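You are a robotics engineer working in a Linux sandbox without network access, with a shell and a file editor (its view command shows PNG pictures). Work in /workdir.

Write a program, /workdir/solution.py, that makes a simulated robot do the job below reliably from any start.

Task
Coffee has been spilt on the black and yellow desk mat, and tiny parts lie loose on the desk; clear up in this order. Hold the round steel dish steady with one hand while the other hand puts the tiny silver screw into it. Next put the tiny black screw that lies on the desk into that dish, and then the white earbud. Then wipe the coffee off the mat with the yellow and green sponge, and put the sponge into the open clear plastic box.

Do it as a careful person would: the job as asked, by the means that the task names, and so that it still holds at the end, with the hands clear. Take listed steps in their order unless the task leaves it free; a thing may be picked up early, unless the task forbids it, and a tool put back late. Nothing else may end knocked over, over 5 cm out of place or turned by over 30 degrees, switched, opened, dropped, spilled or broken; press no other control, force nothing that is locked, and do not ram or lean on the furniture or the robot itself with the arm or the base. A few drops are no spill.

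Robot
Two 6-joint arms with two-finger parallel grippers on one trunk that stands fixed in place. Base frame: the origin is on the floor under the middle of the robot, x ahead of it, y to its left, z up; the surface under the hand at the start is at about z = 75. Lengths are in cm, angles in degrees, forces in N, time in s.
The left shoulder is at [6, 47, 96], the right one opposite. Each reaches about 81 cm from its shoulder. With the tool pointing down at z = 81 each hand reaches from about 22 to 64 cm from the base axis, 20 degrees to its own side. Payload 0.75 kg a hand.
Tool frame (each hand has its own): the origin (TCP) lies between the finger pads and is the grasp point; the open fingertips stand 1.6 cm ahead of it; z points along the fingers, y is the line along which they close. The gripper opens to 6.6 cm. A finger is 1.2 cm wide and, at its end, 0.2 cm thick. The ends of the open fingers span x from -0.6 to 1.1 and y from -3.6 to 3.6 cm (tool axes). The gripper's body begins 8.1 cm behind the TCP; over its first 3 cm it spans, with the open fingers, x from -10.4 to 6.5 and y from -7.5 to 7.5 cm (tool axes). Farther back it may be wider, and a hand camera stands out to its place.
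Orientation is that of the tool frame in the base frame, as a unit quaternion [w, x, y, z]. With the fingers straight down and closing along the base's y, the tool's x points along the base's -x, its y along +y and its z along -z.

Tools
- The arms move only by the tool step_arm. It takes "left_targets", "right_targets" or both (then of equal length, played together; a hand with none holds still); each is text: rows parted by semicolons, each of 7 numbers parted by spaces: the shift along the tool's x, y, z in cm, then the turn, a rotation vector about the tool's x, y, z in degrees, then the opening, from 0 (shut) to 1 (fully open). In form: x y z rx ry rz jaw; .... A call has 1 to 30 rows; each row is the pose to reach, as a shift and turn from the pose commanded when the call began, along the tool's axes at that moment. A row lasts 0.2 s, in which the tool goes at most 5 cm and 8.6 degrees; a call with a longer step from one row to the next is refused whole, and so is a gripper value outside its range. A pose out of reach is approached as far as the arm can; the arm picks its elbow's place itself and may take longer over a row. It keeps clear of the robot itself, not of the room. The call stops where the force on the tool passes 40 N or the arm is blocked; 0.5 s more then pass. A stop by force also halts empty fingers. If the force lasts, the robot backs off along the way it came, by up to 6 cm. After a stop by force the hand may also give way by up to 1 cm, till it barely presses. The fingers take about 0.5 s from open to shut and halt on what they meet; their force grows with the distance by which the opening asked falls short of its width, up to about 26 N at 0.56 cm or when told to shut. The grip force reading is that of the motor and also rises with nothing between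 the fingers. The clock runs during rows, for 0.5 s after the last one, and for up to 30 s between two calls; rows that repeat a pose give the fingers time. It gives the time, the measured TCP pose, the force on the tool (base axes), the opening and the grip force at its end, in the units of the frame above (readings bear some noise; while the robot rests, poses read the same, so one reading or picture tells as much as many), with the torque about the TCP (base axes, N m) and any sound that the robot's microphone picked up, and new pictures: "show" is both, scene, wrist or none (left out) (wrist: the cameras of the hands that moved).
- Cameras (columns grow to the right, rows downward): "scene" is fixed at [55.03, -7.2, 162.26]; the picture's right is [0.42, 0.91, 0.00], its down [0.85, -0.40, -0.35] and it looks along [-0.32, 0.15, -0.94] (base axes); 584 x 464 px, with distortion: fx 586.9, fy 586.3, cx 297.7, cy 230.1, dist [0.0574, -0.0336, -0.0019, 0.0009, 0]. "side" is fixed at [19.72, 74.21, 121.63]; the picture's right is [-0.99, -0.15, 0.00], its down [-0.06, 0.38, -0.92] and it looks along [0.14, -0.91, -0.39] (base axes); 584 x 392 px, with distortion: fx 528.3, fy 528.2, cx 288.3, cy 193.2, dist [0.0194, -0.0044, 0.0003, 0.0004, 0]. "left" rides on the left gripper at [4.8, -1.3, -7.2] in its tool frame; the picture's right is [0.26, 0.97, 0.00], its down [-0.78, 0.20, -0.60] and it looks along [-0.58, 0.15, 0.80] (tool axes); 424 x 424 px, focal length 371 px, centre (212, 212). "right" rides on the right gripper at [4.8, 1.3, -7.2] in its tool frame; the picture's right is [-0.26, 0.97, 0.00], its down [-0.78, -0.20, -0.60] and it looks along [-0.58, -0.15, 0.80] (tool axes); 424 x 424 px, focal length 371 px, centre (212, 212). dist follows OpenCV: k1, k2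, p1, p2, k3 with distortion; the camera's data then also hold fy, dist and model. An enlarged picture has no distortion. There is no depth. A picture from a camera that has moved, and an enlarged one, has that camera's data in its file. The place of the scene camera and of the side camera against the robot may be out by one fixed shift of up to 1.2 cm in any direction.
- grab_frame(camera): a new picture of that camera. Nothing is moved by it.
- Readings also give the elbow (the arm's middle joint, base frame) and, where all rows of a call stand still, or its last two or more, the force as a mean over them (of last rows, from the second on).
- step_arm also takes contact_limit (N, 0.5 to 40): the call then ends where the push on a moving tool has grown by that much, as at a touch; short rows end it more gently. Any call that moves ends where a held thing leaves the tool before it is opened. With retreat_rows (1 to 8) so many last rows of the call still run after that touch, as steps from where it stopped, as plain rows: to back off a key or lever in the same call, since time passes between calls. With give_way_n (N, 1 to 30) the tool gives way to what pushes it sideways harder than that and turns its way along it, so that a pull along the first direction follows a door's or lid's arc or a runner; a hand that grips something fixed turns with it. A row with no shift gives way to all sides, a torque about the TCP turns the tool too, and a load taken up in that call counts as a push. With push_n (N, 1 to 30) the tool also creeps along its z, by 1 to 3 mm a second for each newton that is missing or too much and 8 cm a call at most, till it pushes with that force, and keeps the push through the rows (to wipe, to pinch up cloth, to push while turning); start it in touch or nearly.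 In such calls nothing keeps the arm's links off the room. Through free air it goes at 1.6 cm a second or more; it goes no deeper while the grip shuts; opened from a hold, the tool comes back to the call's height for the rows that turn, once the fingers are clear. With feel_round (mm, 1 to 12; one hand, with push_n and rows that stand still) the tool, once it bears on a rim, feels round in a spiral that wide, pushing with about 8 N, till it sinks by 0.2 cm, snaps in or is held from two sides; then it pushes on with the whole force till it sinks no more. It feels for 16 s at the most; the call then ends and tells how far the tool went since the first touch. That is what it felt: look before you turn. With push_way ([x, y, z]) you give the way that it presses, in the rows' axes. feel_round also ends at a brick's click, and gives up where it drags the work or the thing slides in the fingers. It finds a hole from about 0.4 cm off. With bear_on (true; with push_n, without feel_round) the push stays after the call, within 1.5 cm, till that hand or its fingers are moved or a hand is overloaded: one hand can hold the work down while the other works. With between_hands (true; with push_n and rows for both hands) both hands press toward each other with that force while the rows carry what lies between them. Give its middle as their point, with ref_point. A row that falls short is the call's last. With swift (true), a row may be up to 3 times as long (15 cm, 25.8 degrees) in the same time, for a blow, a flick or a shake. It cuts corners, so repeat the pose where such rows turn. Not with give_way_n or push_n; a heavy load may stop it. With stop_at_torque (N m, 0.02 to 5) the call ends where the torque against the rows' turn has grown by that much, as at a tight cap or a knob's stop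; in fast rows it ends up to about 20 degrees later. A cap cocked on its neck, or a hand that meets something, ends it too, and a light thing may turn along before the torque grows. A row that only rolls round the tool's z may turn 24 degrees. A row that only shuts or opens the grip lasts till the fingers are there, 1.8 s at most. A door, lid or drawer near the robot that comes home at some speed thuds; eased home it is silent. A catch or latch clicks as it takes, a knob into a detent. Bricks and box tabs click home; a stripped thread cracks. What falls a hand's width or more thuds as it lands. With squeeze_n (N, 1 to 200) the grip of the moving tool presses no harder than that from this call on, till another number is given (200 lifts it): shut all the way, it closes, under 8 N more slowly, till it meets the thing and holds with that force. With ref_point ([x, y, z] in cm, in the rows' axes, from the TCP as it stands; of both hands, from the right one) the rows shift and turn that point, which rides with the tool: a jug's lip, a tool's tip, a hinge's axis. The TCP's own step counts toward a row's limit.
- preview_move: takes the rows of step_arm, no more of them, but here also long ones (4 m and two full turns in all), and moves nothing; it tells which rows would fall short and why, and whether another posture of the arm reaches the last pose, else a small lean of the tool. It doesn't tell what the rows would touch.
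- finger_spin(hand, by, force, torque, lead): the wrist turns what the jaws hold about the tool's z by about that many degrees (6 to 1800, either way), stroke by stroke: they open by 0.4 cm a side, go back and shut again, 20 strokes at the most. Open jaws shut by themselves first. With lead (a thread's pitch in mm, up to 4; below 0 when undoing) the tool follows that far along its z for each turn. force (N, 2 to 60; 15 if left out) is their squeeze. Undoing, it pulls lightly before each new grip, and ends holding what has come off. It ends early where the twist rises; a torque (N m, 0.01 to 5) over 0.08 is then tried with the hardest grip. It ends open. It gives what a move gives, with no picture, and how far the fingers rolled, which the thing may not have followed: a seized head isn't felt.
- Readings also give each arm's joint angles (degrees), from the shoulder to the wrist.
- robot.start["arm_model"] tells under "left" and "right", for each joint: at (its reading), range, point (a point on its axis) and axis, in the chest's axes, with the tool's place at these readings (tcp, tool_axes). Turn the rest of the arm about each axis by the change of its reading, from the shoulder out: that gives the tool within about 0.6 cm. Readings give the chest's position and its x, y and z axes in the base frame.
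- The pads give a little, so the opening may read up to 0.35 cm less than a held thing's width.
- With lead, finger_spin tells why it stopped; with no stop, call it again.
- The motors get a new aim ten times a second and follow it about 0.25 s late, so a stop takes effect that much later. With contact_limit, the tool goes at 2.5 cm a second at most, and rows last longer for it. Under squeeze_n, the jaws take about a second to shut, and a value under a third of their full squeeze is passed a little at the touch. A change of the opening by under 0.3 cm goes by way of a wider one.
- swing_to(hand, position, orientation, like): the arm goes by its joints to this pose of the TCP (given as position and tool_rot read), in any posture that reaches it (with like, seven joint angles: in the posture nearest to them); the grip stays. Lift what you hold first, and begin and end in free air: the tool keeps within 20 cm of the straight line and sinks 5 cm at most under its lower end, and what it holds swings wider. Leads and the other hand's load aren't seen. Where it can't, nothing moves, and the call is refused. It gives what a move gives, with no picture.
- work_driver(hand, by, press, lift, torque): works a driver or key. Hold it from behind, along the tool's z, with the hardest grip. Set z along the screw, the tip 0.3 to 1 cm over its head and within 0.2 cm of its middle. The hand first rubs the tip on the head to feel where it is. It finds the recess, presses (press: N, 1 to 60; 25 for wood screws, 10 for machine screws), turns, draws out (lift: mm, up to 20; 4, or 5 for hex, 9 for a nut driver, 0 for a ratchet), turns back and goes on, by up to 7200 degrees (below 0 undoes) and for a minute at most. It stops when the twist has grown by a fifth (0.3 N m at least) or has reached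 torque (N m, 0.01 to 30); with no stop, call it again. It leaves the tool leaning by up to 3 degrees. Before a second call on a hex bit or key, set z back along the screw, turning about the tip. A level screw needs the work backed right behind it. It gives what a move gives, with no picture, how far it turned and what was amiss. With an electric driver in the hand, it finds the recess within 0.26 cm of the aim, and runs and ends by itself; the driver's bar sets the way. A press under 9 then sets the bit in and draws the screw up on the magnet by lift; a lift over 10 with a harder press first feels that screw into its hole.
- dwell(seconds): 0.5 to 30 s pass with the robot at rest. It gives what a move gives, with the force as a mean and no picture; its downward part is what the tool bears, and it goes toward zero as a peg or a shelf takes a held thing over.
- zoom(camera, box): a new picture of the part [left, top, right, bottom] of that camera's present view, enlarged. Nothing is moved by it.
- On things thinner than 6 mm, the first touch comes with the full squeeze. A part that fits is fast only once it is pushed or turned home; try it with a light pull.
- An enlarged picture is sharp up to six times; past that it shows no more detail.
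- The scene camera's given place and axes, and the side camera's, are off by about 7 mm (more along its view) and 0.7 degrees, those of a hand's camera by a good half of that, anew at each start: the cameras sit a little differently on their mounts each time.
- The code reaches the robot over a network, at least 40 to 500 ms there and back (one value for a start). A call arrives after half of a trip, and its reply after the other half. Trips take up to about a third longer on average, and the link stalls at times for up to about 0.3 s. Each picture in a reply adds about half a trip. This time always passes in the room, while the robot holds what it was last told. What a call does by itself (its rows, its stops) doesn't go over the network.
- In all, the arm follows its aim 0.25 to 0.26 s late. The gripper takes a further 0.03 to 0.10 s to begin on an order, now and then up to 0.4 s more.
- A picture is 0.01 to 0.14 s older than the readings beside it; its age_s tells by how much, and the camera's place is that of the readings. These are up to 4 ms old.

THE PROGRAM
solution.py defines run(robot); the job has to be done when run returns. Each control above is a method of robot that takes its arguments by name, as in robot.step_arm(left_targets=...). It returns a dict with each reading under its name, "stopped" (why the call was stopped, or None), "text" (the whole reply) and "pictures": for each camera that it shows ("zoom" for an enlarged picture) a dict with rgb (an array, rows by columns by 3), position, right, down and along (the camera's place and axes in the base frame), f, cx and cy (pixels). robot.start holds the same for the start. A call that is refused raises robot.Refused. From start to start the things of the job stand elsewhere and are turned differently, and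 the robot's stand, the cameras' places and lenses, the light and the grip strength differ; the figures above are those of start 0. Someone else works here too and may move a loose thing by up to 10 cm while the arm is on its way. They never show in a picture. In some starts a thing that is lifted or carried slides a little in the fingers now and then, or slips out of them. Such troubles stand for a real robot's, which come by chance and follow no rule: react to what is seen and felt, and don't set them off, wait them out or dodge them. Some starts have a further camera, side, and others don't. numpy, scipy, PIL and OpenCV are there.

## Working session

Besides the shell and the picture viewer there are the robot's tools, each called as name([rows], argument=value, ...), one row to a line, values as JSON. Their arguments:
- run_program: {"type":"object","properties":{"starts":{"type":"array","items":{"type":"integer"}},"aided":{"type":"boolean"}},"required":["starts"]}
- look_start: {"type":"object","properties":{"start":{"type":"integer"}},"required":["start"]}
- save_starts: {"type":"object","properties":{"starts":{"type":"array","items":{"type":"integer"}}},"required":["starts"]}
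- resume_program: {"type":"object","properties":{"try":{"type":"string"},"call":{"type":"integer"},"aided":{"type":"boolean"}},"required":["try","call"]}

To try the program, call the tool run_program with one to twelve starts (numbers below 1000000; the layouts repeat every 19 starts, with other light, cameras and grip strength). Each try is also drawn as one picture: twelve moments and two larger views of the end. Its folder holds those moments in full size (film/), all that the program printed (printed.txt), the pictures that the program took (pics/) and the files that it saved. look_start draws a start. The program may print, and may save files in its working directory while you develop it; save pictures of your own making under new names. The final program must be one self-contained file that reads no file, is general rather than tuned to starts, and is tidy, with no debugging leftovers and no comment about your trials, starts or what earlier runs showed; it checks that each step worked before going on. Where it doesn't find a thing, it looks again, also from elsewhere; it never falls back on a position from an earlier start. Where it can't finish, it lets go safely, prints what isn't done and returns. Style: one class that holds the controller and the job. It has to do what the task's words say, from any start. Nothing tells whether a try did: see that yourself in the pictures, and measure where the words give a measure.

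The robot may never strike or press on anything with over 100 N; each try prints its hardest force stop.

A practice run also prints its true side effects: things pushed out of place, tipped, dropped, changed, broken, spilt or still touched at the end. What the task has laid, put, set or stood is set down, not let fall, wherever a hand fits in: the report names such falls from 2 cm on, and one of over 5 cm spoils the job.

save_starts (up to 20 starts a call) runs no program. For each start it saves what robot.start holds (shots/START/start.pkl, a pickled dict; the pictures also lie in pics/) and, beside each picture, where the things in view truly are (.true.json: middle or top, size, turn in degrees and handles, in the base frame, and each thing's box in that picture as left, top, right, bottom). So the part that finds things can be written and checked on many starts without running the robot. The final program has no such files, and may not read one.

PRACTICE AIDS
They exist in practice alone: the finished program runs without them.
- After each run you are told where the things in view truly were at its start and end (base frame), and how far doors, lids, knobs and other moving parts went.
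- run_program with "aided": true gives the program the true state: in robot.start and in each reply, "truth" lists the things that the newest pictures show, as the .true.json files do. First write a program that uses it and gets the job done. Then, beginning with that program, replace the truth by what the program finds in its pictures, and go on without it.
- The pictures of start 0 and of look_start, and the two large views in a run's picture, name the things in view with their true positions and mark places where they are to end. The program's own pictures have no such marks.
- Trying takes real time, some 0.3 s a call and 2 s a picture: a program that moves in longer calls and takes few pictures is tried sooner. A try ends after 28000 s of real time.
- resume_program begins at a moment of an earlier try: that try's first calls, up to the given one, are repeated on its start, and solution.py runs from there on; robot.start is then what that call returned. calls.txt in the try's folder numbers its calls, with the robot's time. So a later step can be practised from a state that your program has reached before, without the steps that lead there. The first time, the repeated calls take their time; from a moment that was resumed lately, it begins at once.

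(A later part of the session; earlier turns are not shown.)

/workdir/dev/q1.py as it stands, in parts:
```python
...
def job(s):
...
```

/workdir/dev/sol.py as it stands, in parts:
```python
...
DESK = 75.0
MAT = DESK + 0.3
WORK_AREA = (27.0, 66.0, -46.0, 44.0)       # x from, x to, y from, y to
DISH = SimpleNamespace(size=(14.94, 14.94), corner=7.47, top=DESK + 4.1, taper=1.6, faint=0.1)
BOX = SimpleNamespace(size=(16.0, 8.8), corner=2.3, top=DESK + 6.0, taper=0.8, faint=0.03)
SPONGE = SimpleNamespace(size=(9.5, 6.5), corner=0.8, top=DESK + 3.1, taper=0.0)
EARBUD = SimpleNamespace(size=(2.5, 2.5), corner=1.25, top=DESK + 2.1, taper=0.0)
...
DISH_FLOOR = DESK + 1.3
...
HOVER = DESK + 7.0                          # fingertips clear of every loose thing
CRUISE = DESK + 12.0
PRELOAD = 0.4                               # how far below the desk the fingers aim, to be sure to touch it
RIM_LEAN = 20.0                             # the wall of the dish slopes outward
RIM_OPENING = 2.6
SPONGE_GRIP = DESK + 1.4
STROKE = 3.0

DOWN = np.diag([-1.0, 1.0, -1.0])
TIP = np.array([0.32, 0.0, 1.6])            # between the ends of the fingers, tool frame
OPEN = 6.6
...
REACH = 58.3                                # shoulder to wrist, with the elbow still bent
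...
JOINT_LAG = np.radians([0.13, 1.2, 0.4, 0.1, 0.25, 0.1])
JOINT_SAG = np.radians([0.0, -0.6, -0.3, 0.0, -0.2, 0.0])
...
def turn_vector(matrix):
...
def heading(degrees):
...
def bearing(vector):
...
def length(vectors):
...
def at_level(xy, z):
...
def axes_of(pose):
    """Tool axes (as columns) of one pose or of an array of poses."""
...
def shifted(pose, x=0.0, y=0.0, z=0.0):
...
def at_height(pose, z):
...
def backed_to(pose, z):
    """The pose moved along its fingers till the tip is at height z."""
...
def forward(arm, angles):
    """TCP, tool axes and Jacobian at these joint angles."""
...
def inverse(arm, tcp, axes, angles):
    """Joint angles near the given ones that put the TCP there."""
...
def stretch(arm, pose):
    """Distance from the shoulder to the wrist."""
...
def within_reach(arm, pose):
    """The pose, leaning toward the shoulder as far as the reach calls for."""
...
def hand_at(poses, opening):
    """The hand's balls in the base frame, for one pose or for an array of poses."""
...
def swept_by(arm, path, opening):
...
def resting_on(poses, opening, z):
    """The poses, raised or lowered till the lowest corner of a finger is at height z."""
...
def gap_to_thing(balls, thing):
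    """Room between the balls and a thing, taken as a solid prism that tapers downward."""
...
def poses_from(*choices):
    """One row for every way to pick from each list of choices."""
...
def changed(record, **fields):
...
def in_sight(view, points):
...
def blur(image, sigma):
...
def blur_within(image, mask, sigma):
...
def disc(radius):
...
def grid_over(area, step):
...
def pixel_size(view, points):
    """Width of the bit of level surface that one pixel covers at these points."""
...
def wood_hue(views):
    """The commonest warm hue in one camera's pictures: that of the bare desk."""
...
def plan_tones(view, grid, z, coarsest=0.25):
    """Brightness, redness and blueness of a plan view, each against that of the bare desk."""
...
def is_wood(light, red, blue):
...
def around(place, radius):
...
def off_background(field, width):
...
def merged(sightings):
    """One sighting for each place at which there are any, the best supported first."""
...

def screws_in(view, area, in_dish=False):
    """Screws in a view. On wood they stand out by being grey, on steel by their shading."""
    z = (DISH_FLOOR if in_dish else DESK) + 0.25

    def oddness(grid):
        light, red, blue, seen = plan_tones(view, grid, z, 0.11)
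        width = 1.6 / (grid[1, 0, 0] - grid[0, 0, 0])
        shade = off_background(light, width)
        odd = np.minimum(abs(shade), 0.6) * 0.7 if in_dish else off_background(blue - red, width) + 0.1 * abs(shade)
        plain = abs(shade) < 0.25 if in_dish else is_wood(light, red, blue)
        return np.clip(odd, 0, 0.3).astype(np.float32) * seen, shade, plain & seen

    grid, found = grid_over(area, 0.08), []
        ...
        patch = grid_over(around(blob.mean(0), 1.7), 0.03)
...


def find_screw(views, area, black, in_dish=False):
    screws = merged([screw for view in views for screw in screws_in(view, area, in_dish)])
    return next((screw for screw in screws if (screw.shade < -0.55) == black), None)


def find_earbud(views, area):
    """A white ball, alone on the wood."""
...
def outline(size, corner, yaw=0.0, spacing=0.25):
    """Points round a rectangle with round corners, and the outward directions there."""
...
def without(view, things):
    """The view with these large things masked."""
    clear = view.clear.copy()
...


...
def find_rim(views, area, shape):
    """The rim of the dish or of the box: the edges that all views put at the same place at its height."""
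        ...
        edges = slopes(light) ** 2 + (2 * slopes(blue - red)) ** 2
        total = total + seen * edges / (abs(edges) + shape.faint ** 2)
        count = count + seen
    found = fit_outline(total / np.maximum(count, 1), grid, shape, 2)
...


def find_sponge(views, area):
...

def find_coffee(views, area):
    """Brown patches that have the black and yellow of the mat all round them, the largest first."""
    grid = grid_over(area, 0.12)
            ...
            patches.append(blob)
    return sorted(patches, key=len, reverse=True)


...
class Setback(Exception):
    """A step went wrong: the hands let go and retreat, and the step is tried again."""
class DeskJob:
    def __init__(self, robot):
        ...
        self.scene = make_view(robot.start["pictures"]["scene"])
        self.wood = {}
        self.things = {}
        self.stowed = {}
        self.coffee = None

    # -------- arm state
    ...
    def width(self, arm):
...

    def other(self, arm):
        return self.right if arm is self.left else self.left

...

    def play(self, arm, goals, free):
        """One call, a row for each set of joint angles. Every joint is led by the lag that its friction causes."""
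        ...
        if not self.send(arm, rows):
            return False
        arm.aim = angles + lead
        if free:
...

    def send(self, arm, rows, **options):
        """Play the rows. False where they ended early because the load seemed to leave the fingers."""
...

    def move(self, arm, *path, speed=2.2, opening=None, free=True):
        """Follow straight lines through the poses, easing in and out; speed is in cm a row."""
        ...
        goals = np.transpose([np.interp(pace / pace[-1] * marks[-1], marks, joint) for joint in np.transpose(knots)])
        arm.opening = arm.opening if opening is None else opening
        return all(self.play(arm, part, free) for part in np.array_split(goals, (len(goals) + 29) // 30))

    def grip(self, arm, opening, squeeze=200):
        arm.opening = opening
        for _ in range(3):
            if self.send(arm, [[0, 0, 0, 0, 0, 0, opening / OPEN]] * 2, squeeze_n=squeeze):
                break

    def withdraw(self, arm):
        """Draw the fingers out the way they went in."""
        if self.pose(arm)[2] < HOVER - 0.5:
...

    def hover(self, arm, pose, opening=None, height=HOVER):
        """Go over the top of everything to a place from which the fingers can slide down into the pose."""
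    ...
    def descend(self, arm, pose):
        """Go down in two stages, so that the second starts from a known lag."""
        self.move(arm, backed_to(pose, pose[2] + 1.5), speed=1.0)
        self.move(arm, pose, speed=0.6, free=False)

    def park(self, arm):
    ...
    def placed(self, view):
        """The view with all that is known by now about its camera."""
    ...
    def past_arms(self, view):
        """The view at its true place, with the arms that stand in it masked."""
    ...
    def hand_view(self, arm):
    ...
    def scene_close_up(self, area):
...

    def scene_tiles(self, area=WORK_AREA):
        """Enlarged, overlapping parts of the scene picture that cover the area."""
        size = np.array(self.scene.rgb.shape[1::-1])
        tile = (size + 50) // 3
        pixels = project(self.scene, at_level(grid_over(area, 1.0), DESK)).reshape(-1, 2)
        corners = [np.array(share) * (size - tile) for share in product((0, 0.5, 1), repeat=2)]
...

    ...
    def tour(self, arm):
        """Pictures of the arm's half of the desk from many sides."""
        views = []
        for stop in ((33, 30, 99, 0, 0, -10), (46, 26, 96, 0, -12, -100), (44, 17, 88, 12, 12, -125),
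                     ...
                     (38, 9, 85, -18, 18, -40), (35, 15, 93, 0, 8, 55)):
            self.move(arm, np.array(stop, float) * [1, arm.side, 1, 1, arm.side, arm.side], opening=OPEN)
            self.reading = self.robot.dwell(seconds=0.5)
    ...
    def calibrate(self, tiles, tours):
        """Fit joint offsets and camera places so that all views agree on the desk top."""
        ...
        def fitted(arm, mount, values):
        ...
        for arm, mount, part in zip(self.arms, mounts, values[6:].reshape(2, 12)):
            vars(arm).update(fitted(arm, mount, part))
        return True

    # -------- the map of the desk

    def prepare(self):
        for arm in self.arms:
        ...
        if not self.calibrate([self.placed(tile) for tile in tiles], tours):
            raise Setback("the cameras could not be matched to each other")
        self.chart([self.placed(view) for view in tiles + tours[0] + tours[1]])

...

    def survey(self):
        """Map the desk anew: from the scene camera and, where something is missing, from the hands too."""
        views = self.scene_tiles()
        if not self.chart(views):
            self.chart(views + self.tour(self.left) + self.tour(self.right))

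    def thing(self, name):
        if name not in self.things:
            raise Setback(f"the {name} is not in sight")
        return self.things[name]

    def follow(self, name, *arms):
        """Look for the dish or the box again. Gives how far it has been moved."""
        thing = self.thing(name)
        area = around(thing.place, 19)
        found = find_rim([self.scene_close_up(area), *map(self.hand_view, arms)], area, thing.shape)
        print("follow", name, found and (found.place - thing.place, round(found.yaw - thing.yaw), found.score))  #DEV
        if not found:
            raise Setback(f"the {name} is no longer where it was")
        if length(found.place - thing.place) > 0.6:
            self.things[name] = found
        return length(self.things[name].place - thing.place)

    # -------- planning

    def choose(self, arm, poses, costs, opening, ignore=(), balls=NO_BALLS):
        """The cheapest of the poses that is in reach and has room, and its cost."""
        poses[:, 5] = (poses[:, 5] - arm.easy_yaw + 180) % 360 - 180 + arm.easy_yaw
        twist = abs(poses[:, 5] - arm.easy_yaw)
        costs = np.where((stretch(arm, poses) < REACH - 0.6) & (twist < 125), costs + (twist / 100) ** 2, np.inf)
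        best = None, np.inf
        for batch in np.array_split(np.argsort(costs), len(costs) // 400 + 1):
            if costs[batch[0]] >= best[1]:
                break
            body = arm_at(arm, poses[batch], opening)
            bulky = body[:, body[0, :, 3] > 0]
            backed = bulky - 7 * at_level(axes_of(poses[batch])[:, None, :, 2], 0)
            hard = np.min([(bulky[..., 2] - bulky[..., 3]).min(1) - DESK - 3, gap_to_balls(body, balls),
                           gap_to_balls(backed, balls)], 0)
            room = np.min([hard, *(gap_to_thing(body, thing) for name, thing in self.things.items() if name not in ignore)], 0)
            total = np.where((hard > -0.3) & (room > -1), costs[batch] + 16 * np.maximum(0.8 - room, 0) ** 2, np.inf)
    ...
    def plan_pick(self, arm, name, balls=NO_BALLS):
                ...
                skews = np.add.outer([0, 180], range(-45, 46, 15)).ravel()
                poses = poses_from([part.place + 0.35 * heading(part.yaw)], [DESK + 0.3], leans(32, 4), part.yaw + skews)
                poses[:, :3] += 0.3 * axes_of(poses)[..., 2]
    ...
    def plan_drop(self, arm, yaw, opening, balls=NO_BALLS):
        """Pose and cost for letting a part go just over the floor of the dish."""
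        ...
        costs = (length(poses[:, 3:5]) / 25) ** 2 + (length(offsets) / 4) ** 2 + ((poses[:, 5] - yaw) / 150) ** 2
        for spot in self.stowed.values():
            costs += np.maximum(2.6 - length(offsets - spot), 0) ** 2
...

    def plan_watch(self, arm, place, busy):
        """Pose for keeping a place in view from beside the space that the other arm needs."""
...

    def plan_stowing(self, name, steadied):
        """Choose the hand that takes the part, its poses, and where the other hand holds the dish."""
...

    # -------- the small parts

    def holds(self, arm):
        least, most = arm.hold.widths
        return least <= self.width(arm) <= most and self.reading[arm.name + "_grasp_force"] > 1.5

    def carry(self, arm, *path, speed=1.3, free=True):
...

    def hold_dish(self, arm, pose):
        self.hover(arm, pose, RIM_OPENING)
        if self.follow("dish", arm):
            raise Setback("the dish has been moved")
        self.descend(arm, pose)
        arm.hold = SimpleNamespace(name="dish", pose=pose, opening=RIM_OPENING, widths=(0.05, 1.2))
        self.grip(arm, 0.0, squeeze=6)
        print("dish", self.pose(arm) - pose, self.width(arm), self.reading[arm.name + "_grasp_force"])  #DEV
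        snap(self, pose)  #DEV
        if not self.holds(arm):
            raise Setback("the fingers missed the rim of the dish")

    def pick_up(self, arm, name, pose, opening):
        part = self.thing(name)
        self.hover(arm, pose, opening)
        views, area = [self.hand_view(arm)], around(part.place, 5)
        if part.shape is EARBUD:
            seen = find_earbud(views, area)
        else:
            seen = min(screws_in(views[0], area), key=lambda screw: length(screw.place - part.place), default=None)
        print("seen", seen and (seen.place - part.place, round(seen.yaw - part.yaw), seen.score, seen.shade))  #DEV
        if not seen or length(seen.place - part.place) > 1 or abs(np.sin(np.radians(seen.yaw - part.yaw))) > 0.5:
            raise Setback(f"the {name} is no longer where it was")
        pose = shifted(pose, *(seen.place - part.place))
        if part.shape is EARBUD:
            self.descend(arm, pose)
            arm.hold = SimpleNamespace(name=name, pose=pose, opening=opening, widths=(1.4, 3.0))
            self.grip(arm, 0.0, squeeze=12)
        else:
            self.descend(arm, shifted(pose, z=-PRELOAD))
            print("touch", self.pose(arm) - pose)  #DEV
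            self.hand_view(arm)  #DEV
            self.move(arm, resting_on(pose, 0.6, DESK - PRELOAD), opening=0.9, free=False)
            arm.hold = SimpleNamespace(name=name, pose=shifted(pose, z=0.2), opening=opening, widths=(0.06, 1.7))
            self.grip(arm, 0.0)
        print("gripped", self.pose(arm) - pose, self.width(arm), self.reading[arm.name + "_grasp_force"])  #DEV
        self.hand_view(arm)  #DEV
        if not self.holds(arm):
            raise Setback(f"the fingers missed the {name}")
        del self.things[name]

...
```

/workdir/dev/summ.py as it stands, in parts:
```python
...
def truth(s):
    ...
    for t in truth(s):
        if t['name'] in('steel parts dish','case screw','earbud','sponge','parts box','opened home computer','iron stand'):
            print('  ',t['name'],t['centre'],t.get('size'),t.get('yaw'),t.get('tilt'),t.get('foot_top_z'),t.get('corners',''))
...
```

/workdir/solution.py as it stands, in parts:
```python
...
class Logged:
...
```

```bash
cd /workdir; cp -r src cache/src_v1; python3 - <<'E'
import re
def edit(p,*pairs):
    s=open(p).read()
    for a,b in pairs:
        assert s.count(a)==1,(p,a,s.count(a)); s=s.replace(a,b)
    open(p,'w').write(s)
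def between(p,a,b,new):
    s=open(p).read(); i=s.index(a); k=s.index(b,i) if b else len(s); open(p,'w').write(s[:i]+new+s[k:])
open('dev/ed.py','w').write('''def edit(p,*pairs):
    p='/workdir/src/'+p; s=open(p).read()
    for a,b in pairs:
        assert s.count(a)==1,(p,a,s.count(a)); s=s.replace(a,b)
    open(p,'w').write(s)
def between(p,a,b,new):
    p='/workdir/src/'+p; s=open(p).read(); i=s.index(a); k=s.index(b,i) if b else len(s); open(p,'w').write(s[:i]+new+s[k:])
''')
edit('src/a_head.py',
("PRELOAD = 0.4                               #","PRELOAD = 0.35                              #"),
("SPONGE_GRIP = DESK + 1.4\nSTROKE = 3.0\n","""SPONGE_GRIP = DESK + 1.3
SPONGE_OFFSET = 1.2                         # gripped ahead of its middle, so that it hangs deeper into the box
STROKE = 3.0
ATTEMPTS = 6
"""))
edit('src/d_find.py',
('''def screws_in(view, area, in_dish=False):
    """Screws in a view. On wood they stand out by being grey, on steel by their shading."""
    z = (DISH_FLOOR if in_dish else DESK) + 0.25

    def oddness(grid):
        light, red, blue, seen = plan_tones(view, grid, z, 0.11)
''','''def screws_in(view, area):
    """The screws in a view: they stand out from the wood by being grey."""

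    def oddness(grid):
        light, red, blue, seen = plan_tones(view, grid, DESK + 0.25, 0.11)
'''),
('''        odd = np.minimum(abs(shade), 0.6) * 0.7 if in_dish else off_background(blue - red, width) + 0.1 * abs(shade)
        plain = abs(shade) < 0.25 if in_dish else is_wood(light, red, blue)
        return np.clip(odd, 0, 0.3).astype(np.float32) * seen, shade, plain & seen
''','''        odd = off_background(blue - red, width) + 0.1 * abs(shade)
        return np.clip(odd, 0, 0.3).astype(np.float32) * seen, shade, is_wood(light, red, blue) & seen
'''),
('''def find_screw(views, area, black, in_dish=False):
    screws = merged([screw for view in views for screw in screws_in(view, area, in_dish)])
    return next((screw for screw in screws if (screw.shade < -0.55) == black), None)
''','''def find_screw(views, area, black):
    screws = merged([screw for view in views for screw in screws_in(view, area)])
    return next((screw for screw in screws if screw.score > 0.5 and (screw.shade < -0.55) == black), None)
'''),
('"""The view with these large things masked."""','"""The view with these things masked."""'),
('''        total = total + seen * edges / (abs(edges) + shape.faint ** 2)
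''','''        if shape is BOX:
            edges *= cv2.erode(((light > -0.75) & (blue > -0.3)).astype(np.uint8), disc(1))
        total = total + seen * edges / (abs(edges) + shape.faint ** 2)
'''),
('''def find_coffee(views, area):''','''def shows_over_rim(view, dish, places):
    """Whether the camera can see these places on the floor of the dish."""
    rays = view.place - at_level(places, DISH_FLOOR)
    return length(places + rays[..., :2] / rays[..., 2:] * (DISH.top - DISH_FLOOR) - dish.place) < 6.6


def clutter_in(view, dish):
    """The area (square cm) of the dish's smooth floor that shows fine detail. Every part adds to it."""
    grid = grid_over(around(dish.place, 5), 0.06)
    light, _, _, seen = plan_tones(view, grid, DISH_FLOOR + 0.3)
    seen &= (length(grid - dish.place) < 4.4) & shows_over_rim(view, dish, grid)
    detail = blur(abs(blur(light, 1) - blur_within(light, seen, 3)) * seen, 2)
    return (seen & (detail > 0.025)).sum() * 0.06 ** 2


def lies_in(sponge, box):
    offset = sponge.place - box.place
    return abs(offset @ heading(box.yaw)) < 3.6 and abs(offset @ heading(box.yaw + 90)) < 1.8


def find_coffee(views, area):'''),
('''"""Brown patches that have the black and yellow of the mat all round them, the largest first."""''','''"""The places in the largest brown patch that has the black and yellow of the mat all round it."""'''),
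("    return sorted(patches, key=len, reverse=True)","    return max(patches, key=len, default=None)"))
edit('src/m_job.py',
('''        self.wood = {}
        self.things = {}
        self.stowed = {}
        self.coffee = None
''','''        self.calibrated = False
        self.wood = {}                      # the desk's hue in each camera
        self.things = {}                    # what stands on the desk
        self.loose = ["earbud", "black screw", "silver screw"]
        self.spots = {}                     # where each part was let go, from the middle of the dish
        self.clutter = np.inf               # what the dish showed before the present part
        self.doubted = np.full(2, np.inf)   # where a hand's camera last failed to confirm a thing
        self.coffee = None
        self.wiped = None                   # the area that has been wiped
        self.setbacks = 0                   # in the present step
'''))
between('src/m_job.py','    def play(','    def move(','''    def send(self, arm, aims, openings, **options):
        """One call, with a row for each aim of the joints. False where it ended early for a harmless reason."""
        origin, origin_axes, _ = forward(arm, arm.aim + JOINT_SAG)
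        rows = []
        for aim, opening in zip(aims, openings):
            tcp, axes, _ = forward(arm, aim + JOINT_SAG)
            row = np.r_[(tcp - origin) @ origin_axes, np.degrees(turn_vector(origin_axes.T @ axes)), opening / OPEN]
            rows.append(" ".join(f"{value:.4f}" for value in row))
        try:
            self.reading = self.robot.step_arm(**{arm.name + "_targets": "; ".join(rows)}, **options)
        except self.robot.Refused as refusal:
            raise Setback(f"a move was refused: {refusal}") from refusal
        stop = self.reading["stopped"]
        arm.aim = self.motors(arm) - JOINT_SAG if stop else aims[-1]
        arm.opening = openings[-1]
        if stop and "left the tool" not in stop and self.pose(arm)[2] > DESK + 0.7:
            raise Setback(stop)
        return not stop

    def play(self, arm, goals, opening, free):
        """Run through these joint angles. Every joint is led by the lag that its friction causes."""
        angles = self.motors(arm)
        lead, aims = arm.aim - angles, []
        for goal in goals:
            wanted = np.clip(lead + 12 * (goal - angles), -JOINT_LAG, JOINT_LAG)
            most = 0.7 * JOINT_LAG + 0.3 * abs(lead)
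            lead, angles = lead + np.clip(wanted - lead, -most, most), goal
            aims.append(angles + lead)
        arrived = self.send(arm, aims, [opening] * len(aims))
        if arrived and free:
            reached = self.motors(arm)
            arm.aim = reached + np.clip(lead + 0.25 * (angles - reached), -1.2 * JOINT_LAG, 1.2 * JOINT_LAG)
        return arrived

''')
between('src/m_job.py','        arm.opening = arm.opening if opening is None','    def withdraw(','''        opening = arm.opening if opening is None else opening
        return all(self.play(arm, part, opening, free) for part in np.array_split(goals, (len(goals) + 29) // 30))

    def grip(self, arm, opening, squeeze=200, free=True):
        """Move the fingers. A free arm first drops its lead, which would make it creep."""
        for _ in range(3):
            aim = self.motors(arm) if free else arm.aim
            if self.send(arm, [aim] * 3, [arm.opening, opening, opening], squeeze_n=squeeze):
                break

''')
edit('src/m_job.py',
('''        self.move(arm, backed_to(pose, pose[2] + 1.5), speed=1.0)
''','''        above = backed_to(pose, pose[2] + 1.5)
        self.move(arm, above, speed=1.0)
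        if length((self.pose(arm) - above)[:3]) > 1.3:
            raise Setback(f"the {arm.name} hand did not get to its place")
'''),
('''        """Pictures of the arm's half of the desk from many sides."""
''','''        """Pictures of the arm's half of the desk from many sides, other ones after each setback."""
        detour = 2.5 * heading(140 * self.setbacks) * (self.setbacks > 0)
'''),
('''            self.move(arm, np.array(stop, float) * [1, arm.side, 1, 1, arm.side, arm.side], opening=OPEN)''',
 '''            self.move(arm, shifted(stop, *detour) * [1, arm.side, 1, 1, arm.side, arm.side], opening=OPEN)'''),
('''    def scene_tiles(self, area=WORK_AREA):
        """Enlarged, overlapping parts of the scene picture that cover the area."""''','''    def scene_tiles(self):
        """Enlarged, overlapping parts of the scene picture that cover the work area."""'''),
("at_level(grid_over(area, 1.0), DESK))","at_level(grid_over(WORK_AREA, 1.0), DESK))"))
P='src/n_steps.py'
between(P,'    def prepare(','    # -------- planning','''    def survey(self):
        """Look the desk over with all cameras and map what is on it."""
        tours = [self.tour(arm) for arm in self.arms]
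        tiles = self.scene_tiles()
        if not self.calibrated:
            self.wood = {views[0].camera: wood_hue(views) for views in (tiles, *tours)}
            self.calibrate([self.placed(tile) for tile in tiles], tours)
        self.chart([self.placed(view) for view in tiles + tours[0] + tours[1]])

    def chart(self, views):
        found = {"dish": find_rim(views, WORK_AREA, DISH), "box": find_rim(views, WORK_AREA, BOX),
                 "sponge": find_sponge(views, WORK_AREA)}
        views = [without(view, filter(None, found.values())) for view in views]
        self.coffee = find_coffee(views, self.wiped or WORK_AREA)
        for name in self.loose:
            if name == "earbud":
                found[name] = find_earbud(views, WORK_AREA)
            else:
                found[name] = find_screw(views, WORK_AREA, black=name == "black screw")
            views = [without(view, filter(None, [found[name]])) for view in views]
        self.things = {name: thing for name, thing in found.items() if thing}
        print("chart", {n: (t.place, round(t.yaw), round(t.score, 2)) for n, t in self.things.items()}, self.coffee is not None and (self.coffee.mean(0), len(self.coffee)))  #DEV

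    def thing(self, name):
        if name not in self.things:
            raise Setback(f"the {name} is not in sight")
        return self.things[name]

    def look_at(self, place, radius, *arms):
        return [self.scene_close_up(around(place, radius)), *map(self.hand_view, arms)]

    def has_moved(self, name, views):
        """Whether the views clearly show the dish or the box in a new place, which is then mapped."""
        thing = self.thing(name)
        found = find_rim(views, around(thing.place, 19), thing.shape)
        print("follow", name, found and (found.place - thing.place, round(found.yaw - thing.yaw), found.score))  #DEV
        if found and found.score > 0.55 and 0.6 < length(found.place - thing.place) < 12:
            self.things[name] = found
        return self.things[name] is not thing

    def confirmed(self, name, seen):
        """A thing as the hand over it sees it. Unseen, it counts only once a second survey has found it there."""
        thing = self.thing(name)
        print("seen", seen and (seen.place - thing.place, round(seen.yaw - thing.yaw), seen.score, seen.shade))  #DEV
        if seen and length(seen.place - thing.place) < 1.2 and abs(np.sin(np.radians(seen.yaw - thing.yaw))) < 0.5:
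            return seen
        if length(thing.place - self.doubted) < 0.6:
            return thing
        self.doubted = thing.place
        raise Setback(f"the {name} is not seen where it was")

''')
edit('src/m_job.py',("            return False\n        spread","            raise Setback(\"the cameras could not be matched to each other\")\n        spread"),
("            vars(arm).update(fitted(arm, mount, part))\n        return True\n","            vars(arm).update(fitted(arm, mount, part))\n        self.calibrated = True\n"))
edit(P,("part.place + 0.35 * heading(part.yaw)","part.place + 0.5 * heading(part.yaw)"),
("        for spot in self.stowed.values():","        costs += ~shows_over_rim(self.scene, dish, poses[:, :2])\n        for spot in self.spots.values():"))
between(P,'    def hold_dish(',None,'''    def hold_dish(self, arm, pose):
        self.hover(arm, pose, RIM_OPENING)
        if self.has_moved("dish", self.look_at(self.thing("dish").place, 19, arm)):
            raise Setback("the dish has been moved")
        self.descend(arm, pose)
        arm.hold = SimpleNamespace(name="dish", pose=pose, opening=RIM_OPENING, widths=(0.05, 1.2))
        self.grip(arm, 0.0, squeeze=7)
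        print("dish", self.pose(arm) - pose, self.width(arm), self.force(arm))  #DEV
        if not self.holds(arm):
            raise Setback("the fingers missed the rim of the dish")

    def pick_up(self, arm, name, pose, opening):
        part = self.thing(name)
        self.hover(arm, pose, opening)
        view = without(self.hand_view(arm), [thing for thing in self.things.values() if thing is not part])
        area = around(part.place, 5)
        if part.shape is EARBUD:
            pose = shifted(pose, *(self.confirmed(name, find_earbud([view], area)).place - part.place))
            self.descend(arm, pose)
            arm.hold = SimpleNamespace(name=name, pose=shifted(pose, z=0.2), opening=opening, widths=(0.6, 3.0))
            self.grip(arm, 0.0, squeeze=12)
        else:
            seen = min(screws_in(view, area), key=lambda screw: length(screw.place - part.place), default=None)
            skid = 0.2 * heading(bearing(pose[:2] - arm.shoulder[:2]))      # of the fingertips, as they bear down
            pose = shifted(pose, *(self.confirmed(name, seen).place - part.place - skid))
            preload = PRELOAD + 0.08 * self.setbacks
            self.descend(arm, shifted(pose, z=-preload))
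            print("touch", self.pose(arm) - pose)  #DEV
            self.hand_view(arm)  #DEV
            self.move(arm, resting_on(pose, 0.6, DESK - preload), opening=0.9, free=False)
            arm.hold = SimpleNamespace(name=name, pose=shifted(pose, z=0.2), opening=opening, widths=(0.06, 1.7))
            self.grip(arm, 0.0, free=False)
        print("gripped", self.pose(arm) - pose, self.width(arm), self.force(arm))  #DEV
        if not self.holds(arm):
            raise Setback(f"the fingers missed the {name}")
        del self.things[name]

    def set_into_dish(self, arm, pose):
        helper, opening = self.other(arm), arm.hold.opening
        for _ in range(4):
            for height in (DISH.top + 1.8, HOVER + 0.8):
                path = [backed_to(self.pose(arm), height), backed_to(pose, height)]
                if "box" not in self.things or gap_to_thing(swept_by(arm, path, opening), self.things["box"]) > 0.5:
                    break
            self.carry(arm, *path)
            if helper.hold and not self.holds(helper):
                raise Setback("the dish is no longer held")
            if helper.hold or not self.has_moved("dish", self.look_at(self.thing("dish").place, 19, helper)):
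                break
            pose = self.plan_drop(arm, pose[5], opening)[0]
            if pose is None:
                raise Setback("the dish has been moved out of reach")
            self.watch(helper, pose[:2], swept_by(arm, [path[-1], backed_to(pose, HOVER), pose], opening))
        self.carry(arm, backed_to(pose, pose[2] + 1.3), speed=1.0)
        self.carry(arm, pose, speed=0.6, free=False)
        self.spots[arm.hold.name] = pose[:2] - self.thing("dish").place
        arm.hold = None
        self.grip(arm, self.width(arm) + 1.0)

    def dish_clutter(self):
        views = self.look_at(self.thing("dish").place, 9)
        self.has_moved("dish", views)
        print("clutter", clutter_in(views[0], self.thing("dish")))  #DEV
        return clutter_in(views[0], self.thing("dish"))

    def stow(self, name, steadied=False):
        """Put a part into the dish. It is in once the dish shows it, or once it was let go there and is off the desk."""
        left_in_dish = name in self.spots and name not in self.things
        if name in self.things:
            self.spots.pop(name, None)
            self.clutter = min(self.clutter, self.dish_clutter())
            plan = self.plan_stowing(name, steadied)
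            if steadied:
                self.hold_dish(self.other(plan.arm), plan.hold)
            else:
                self.watch(self.other(plan.arm), self.thing("dish").place, plan.busy)
            self.pick_up(plan.arm, name, plan.pick, plan.opening)
            self.set_into_dish(plan.arm, plan.drop)
            self.clear_hands()
        if not left_in_dish and self.dish_clutter() < self.clutter + 0.6:
            raise Setback(f"the {name} is not in sight")
        self.loose.remove(name)
        self.clutter = np.inf

    # -------- the sponge

    def take_sponge(self, arm, yaw):
        """The sponge is as wide as the open hand: one finger goes down first and nudges it in under the other."""
        sponge = self.thing("sponge")
        self.hover(arm, np.r_[sponge.place - 4 * heading(yaw), DESK, 0, 0, yaw], OPEN, HOVER + 2.5)
        seen = self.confirmed("sponge", find_sponge([self.hand_view(arm)], around(sponge.place, 12)))
        yaw = aligned(yaw, seen.yaw)
        middle = seen.place + SPONGE_OFFSET * heading(yaw)
        del self.things["sponge"]

        def tilted(side, angle, out, z):
            across = side * heading(yaw + 90)
            reach, rise = OPEN / 2 * heading(angle)
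            return np.r_[middle + across * (OPEN / 2 + out - reach), z + rise, across * angle, yaw]

        def way_in(side):
            brink = SPONGE.top - 0.6
            stages = (14, 0.6, brink), (14, -0.2, brink), (0, -0.7, brink), (0, -1.0, SPONGE_GRIP)
            return np.array([tilted(side, *stage) for stage in stages])

        def room(side):
            gaps = [gap_to_thing(hand_at(way_in(side), OPEN), thing).min() for thing in self.things.values()]
            liking = 0.1 * heading(yaw + 90)[1] * side * arm.side * (-1) ** self.setbacks
            return min(*gaps, 1.0, REACH - stretch(arm, way_in(side)).max()) + liking

        first, *rest = way_in(max((-1, 1), key=room))
        print("room", room(-1), room(1))  #DEV
        self.move(arm, at_height(first, HOVER + 0.8), speed=1.3)
        self.move(arm, shifted(first, z=1.5), speed=1.0)
        self.move(arm, first, speed=0.6)
        self.move(arm, *rest, speed=0.6)
        arm.hold = SimpleNamespace(name="sponge", pose=shifted(rest[-1], z=1.8), opening=OPEN, widths=(3.0, 5.5))
        self.grip(arm, 4.0)
        self.carry(arm, shifted(rest[-1], z=2.5))

    def wipe(self, arm, depth):
        centre = (self.coffee.min(0) + self.coffee.max(0)) / 2
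        near, far = (np.r_[centre + [SPONGE_OFFSET, side * arm.side * STROKE], SPONGE_GRIP - depth, 0, 0, 0]
                     for side in (-1, 1))
        height = max(self.pose(arm)[2], near[2] + 2.6)
        path = swept_by(arm, [self.pose(arm), at_height(near, height)], OPEN)
        if any(gap_to_thing(path[path[:, 2] < height + 1], thing) < 3 for thing in self.things.values()):
            height = max(height, BOX.top + 3)
            self.carry(arm, at_height(self.pose(arm), height))
        self.carry(arm, at_height(near, height), shifted(near, z=1.4))
        self.wiped = self.wiped or around(centre, 9)
        self.carry(arm, near, far, near, far, near, speed=0.8, free=False)

    def over_box(self, arm):
        """The pose for letting the sponge go: any deeper, and the open fingers would jam in the rim."""
        box = self.thing("box")
        yaw = aligned(arm.easy_yaw, box.yaw)
        return np.r_[box.place + SPONGE_OFFSET * heading(yaw), BOX.top - 0.1, -20 * heading(yaw), yaw]

    def bring_to_box(self, arm):
        height = BOX.top + 4.2
        level = at_height(self.over_box(arm) * [1, 1, 1, 0, 0, 1], height)
        self.carry(arm, at_height(self.pose(arm), height), level)

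    def inspect_mat(self, arm):
        """Look for coffee that is left. Where the arm hides the place, the other hand looks from closer by."""
        helper, middle = self.other(arm), self.coffee.mean(0)
        views = self.look_at(middle, 14, helper)
        print("cover", [in_sight(v, at_level(self.coffee, MAT)).mean() for v in views])  #DEV
        if np.any([in_sight(view, at_level(self.coffee, MAT)) for view in views], 0).mean() < 0.9:
            raise Setback("the wiped place is hidden by the arm")
        self.coffee = find_coffee(views, self.wiped)
        print("coffee", self.coffee is not None and (self.coffee.mean(0), len(self.coffee)))  #DEV

    def set_into_box(self, arm):
        for _ in range(4):
            if not self.has_moved("box", self.look_at(self.thing("box").place, 19, self.other(arm))):
                break
            self.bring_to_box(arm)
        pose = self.over_box(arm)
        self.carry(arm, shifted(pose, z=1.5), pose, speed=0.8)
        arm.hold.pose = pose
        self.let_go(arm)

    def tuck_in(self, arm):
        """Press the sponge down, in case it hangs in the box, and see that it lies there."""
        box = self.thing("box")
        pose = self.over_box(arm)
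        self.hover(arm, at_height(shifted(pose, *(-3 * heading(pose[5]))) * [1, 1, 1, 0, 0, 1], CRUISE), OPEN, CRUISE)
        seen = find_sponge([self.hand_view(arm)], around(box.place, 12))
        print("boxed", seen and (seen.place - box.place, round(seen.yaw - box.yaw), seen.score))  #DEV
        if not seen or not lies_in(seen, box):
            raise Setback("the sponge does not lie in the box")

    def mop_up(self):
        arm, box, sponge = self.left, self.thing("box"), self.thing("sponge")
        if self.coffee is None and not self.wiped:
            raise Setback("the coffee is not in sight")
        if not lies_in(sponge, box):
            yaw = aligned(arm.easy_yaw, sponge.yaw)
            spill = sponge.place if self.coffee is None else self.coffee.mean(0)
            stops = [np.r_[sponge.place + shift * heading(yaw), z, lean * heading(yaw + 90), yaw]
                     for shift, z, lean in ((-4, CRUISE, 0), (1, HOVER, 14), (1, HOVER, -14), (1, SPONGE_GRIP, 0))]
            stops += [np.r_[spill, HOVER, 0, 0, 0], at_height(self.over_box(arm), CRUISE) * [1, 1, 1, 0, 0, 1]]
            self.watch(self.other(arm), (box.place + spill) / 2, swept_by(arm, stops, OPEN))
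            self.take_sponge(arm, yaw)
            for depth in (0.2, 0.4, 0.6, 0.8):
                if self.coffee is not None:
                    self.wipe(arm, depth)
                self.bring_to_box(arm)
                if self.coffee is not None:
                    self.inspect_mat(arm)
                if self.coffee is None:
                    break
            else:
                raise Setback("coffee is left on the mat")
            self.set_into_box(arm)
            self.tuck_in(arm)
            self.clear_hands()
        if self.coffee is not None:
            raise Setback("coffee is left on the mat")

    # -------- the whole job

    def let_go(self, arm):
        """Open the hand. The sponge may cling to the open fingers, so they feel for it and open again."""
        hold = arm.hold
        self.grip(arm, hold.opening)
        for _ in range(5 if hold.name == "sponge" else 0):
            print("let go", self.pose(arm) - hold.pose, self.width(arm))  #DEV
            self.grip(arm, 4.5)
            if not self.holds(arm):
                break
            self.move(arm, shifted(self.pose(arm), z=0.3), speed=0.6)
            self.grip(arm, OPEN)
        arm.hold = None

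    def clear_hands(self):
        """Put back what a hand still holds and park both arms; the hand on the dish goes last."""
        for arm in sorted(self.arms, key=lambda arm: bool(arm.hold) and arm.hold.name == "dish"):
            if arm.hold and not self.holds(arm):
                arm.hold = None
            if arm.hold:
                here, home = self.pose(arm), arm.hold.pose
                if length((here - home)[:2]) > 2:
                    height = max(here[2], HOVER + 2 * (arm.hold.name == "sponge"))
                    self.move(arm, backed_to(here, height), backed_to(home, height), speed=1.3)
                if arm.hold.name != "dish":
                    self.descend(arm, home)
                self.let_go(arm)
            self.park(arm)

    def attempt(self, step):
        """Try a step till it has worked, each time from a fresh map of the desk."""
        for self.setbacks in range(ATTEMPTS):
            try:
                if self.setbacks or not self.calibrated:
                    self.clear_hands()
                    self.survey()
                step()
                return True
            except Setback as setback:
                print("Setback:", setback)
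        return False

    def run(self):
        steps = {"put the silver screw into the steadied dish": lambda: self.stow("silver screw", steadied=True),
                 "put the black screw into the dish": lambda: self.stow("black screw"),
                 "put the earbud into the dish": lambda: self.stow("earbud"),
                 "wipe up the coffee and put the sponge into the box": self.mop_up}
        for text, step in list(steps.items()):
            if not self.attempt(step):
                break
            del steps[text]
        for _ in range(3):
            try:
                self.clear_hands()
                break
            except Setback as setback:
                print("Setback:", setback)
        print("Not done: " + "; ".join(steps) if steps else "The desk is cleared.")


def run(robot):
    DeskJob(robot).run()
''')
between(P,'    def plan_watch(','    def plan_stowing(','')
edit(P,('    # -------- the small parts\n','''    def watch(self, arm, place, busy):
        """Have the idle hand keep a place in view, from beside the space that the other arm needs."""
        ways, distances, tilts = poses_from(range(0, 360, 10), [30, 35, 40, 45], [0, 10, 20, 30]).T
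        poses = np.c_[np.zeros((len(ways), 3)), -tilts[:, None] * heading(ways), ways]
        axes = axes_of(poses)
        eye = at_level(place, DESK + 3) - distances[:, None] * (axes @ arm.camera_axes @ [0, -0.22, 1])
        poses[:, :3] = eye - axes @ (arm.camera_place - TIP)
        aside = (poses[:, 0] > 24) & ((poses[:, 1] - place[1]) * arm.side > 0)
        costs = np.where(aside, (distances - 30) / 10 + tilts / 15, np.inf)
        pose = self.choose(arm, poses, costs, OPEN, (), busy + [0, 0, 0, 3])[0]
        print("watch", pose)  #DEV
        self.move(arm, arm.home if pose is None else pose, opening=OPEN)

    # -------- the small parts
'''),
('''and self.reading[arm.name + "_grasp_force"] > 1.5''','and self.force(arm) > 1.5'))
edit('src/m_job.py',('''    def other(self''','''    def force(self, arm):
        return self.reading[arm.name + "_grasp_force"]

    def other(self'''))
E
cd dev; cat > build.py <<'E'
import glob,sys
src=''.join(open(f).read() for f in sorted(glob.glob('/workdir/src/[a-y]_*.py')))
open('/workdir/dev/sol.py','w').write(src)
if len(sys.argv)==1: src=''.join(l for l in src.splitlines(True) if not l.rstrip().endswith('#DEV'))
for t in sys.argv[1:]: src+=open('/workdir/dev/'+t).read()
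open('/workdir/solution.py','w').write(src)
E
python3 build.py tail_log.py tail_job.py
cat > q4.py <<'E'
from q1 import *
import sol; sol.print=lambda *a:0
np.set_printoptions(precision=0,suppress=True)
class Stop(Exception): pass
for s in range(19):
    j=job(s)
    for n in list(j.loose): j.things.pop(n,None)
    c=np.array([t for t in truth(s) if t['name']=='opened home computer'][0]['centre'][:2] if any(t['name']=='opened home computer' for t in truth(s)) else [45.3,51])-[45.3,51]+[38.2,26.3]
    g=grid_over(around(c,2.5),.3).reshape(-1,2); j.coffee=g[length(g-c)<2.4]
    P={}
    j.move=lambda a,*p,**k:P.__setitem__(a.name,within_reach(a,p[-1])); j.pose=lambda a:P[a.name]
    def stop(*a): raise Stop
    j.take_sponge=stop
    try: j.mop_up()
    except Stop: pass
    P['left']=within_reach(j.left,at_height(j.over_box(j.left)*[1,1,1,0,0,1],85.2))
    def motors(a):
        A=axes_of(P[a.name]); return inverse(a,P[a.name][:3]-A@TIP,A,inverse(a,P[a.name][:3]-A@TIP,A,a.at))
    j.motors=motors; j.robot.grab_frame=lambda camera:j.reading
    V=[j.past_arms(changed(j.scene,camera='scene',clear=j.scene.clear.copy())),j.hand_view(j.right)]
    b=j.things['box']; rim=at_level(outline(BOX.size,BOX.corner,b.yaw)[0]+b.place,BOX.top)
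    S=[in_sight(v,at_level(j.coffee,MAT)) for v in V]; R=[in_sight(v,rim) for v in V]
    print(s,P['right'],'coffee %.2f %.2f any %.2f px %.2f'%(S[0].mean(),S[1].mean(),np.any(S,0).mean(),pixel_size(V[1],at_level(c,MAT))),'box %.2f %.2f any %.2f'%(R[0].mean(),R[1].mean(),np.any(R,0).mean()),within_reach(j.left,j.over_box(j.left))[3:])
E
python3 q4.py
```

```text
Traceback (most recent call last):
  File "/workdir/dev/q4.py", line 14, in <module>
    try: j.mop_up()
         ~~~~~~~~^^
  File "/workdir/dev/sol.py", line 1281, in mop_up
    yaw = aligned(arm.easy_yaw, sponge.yaw)
          ^^^^^^^
NameError: name 'aligned' is not defined
```

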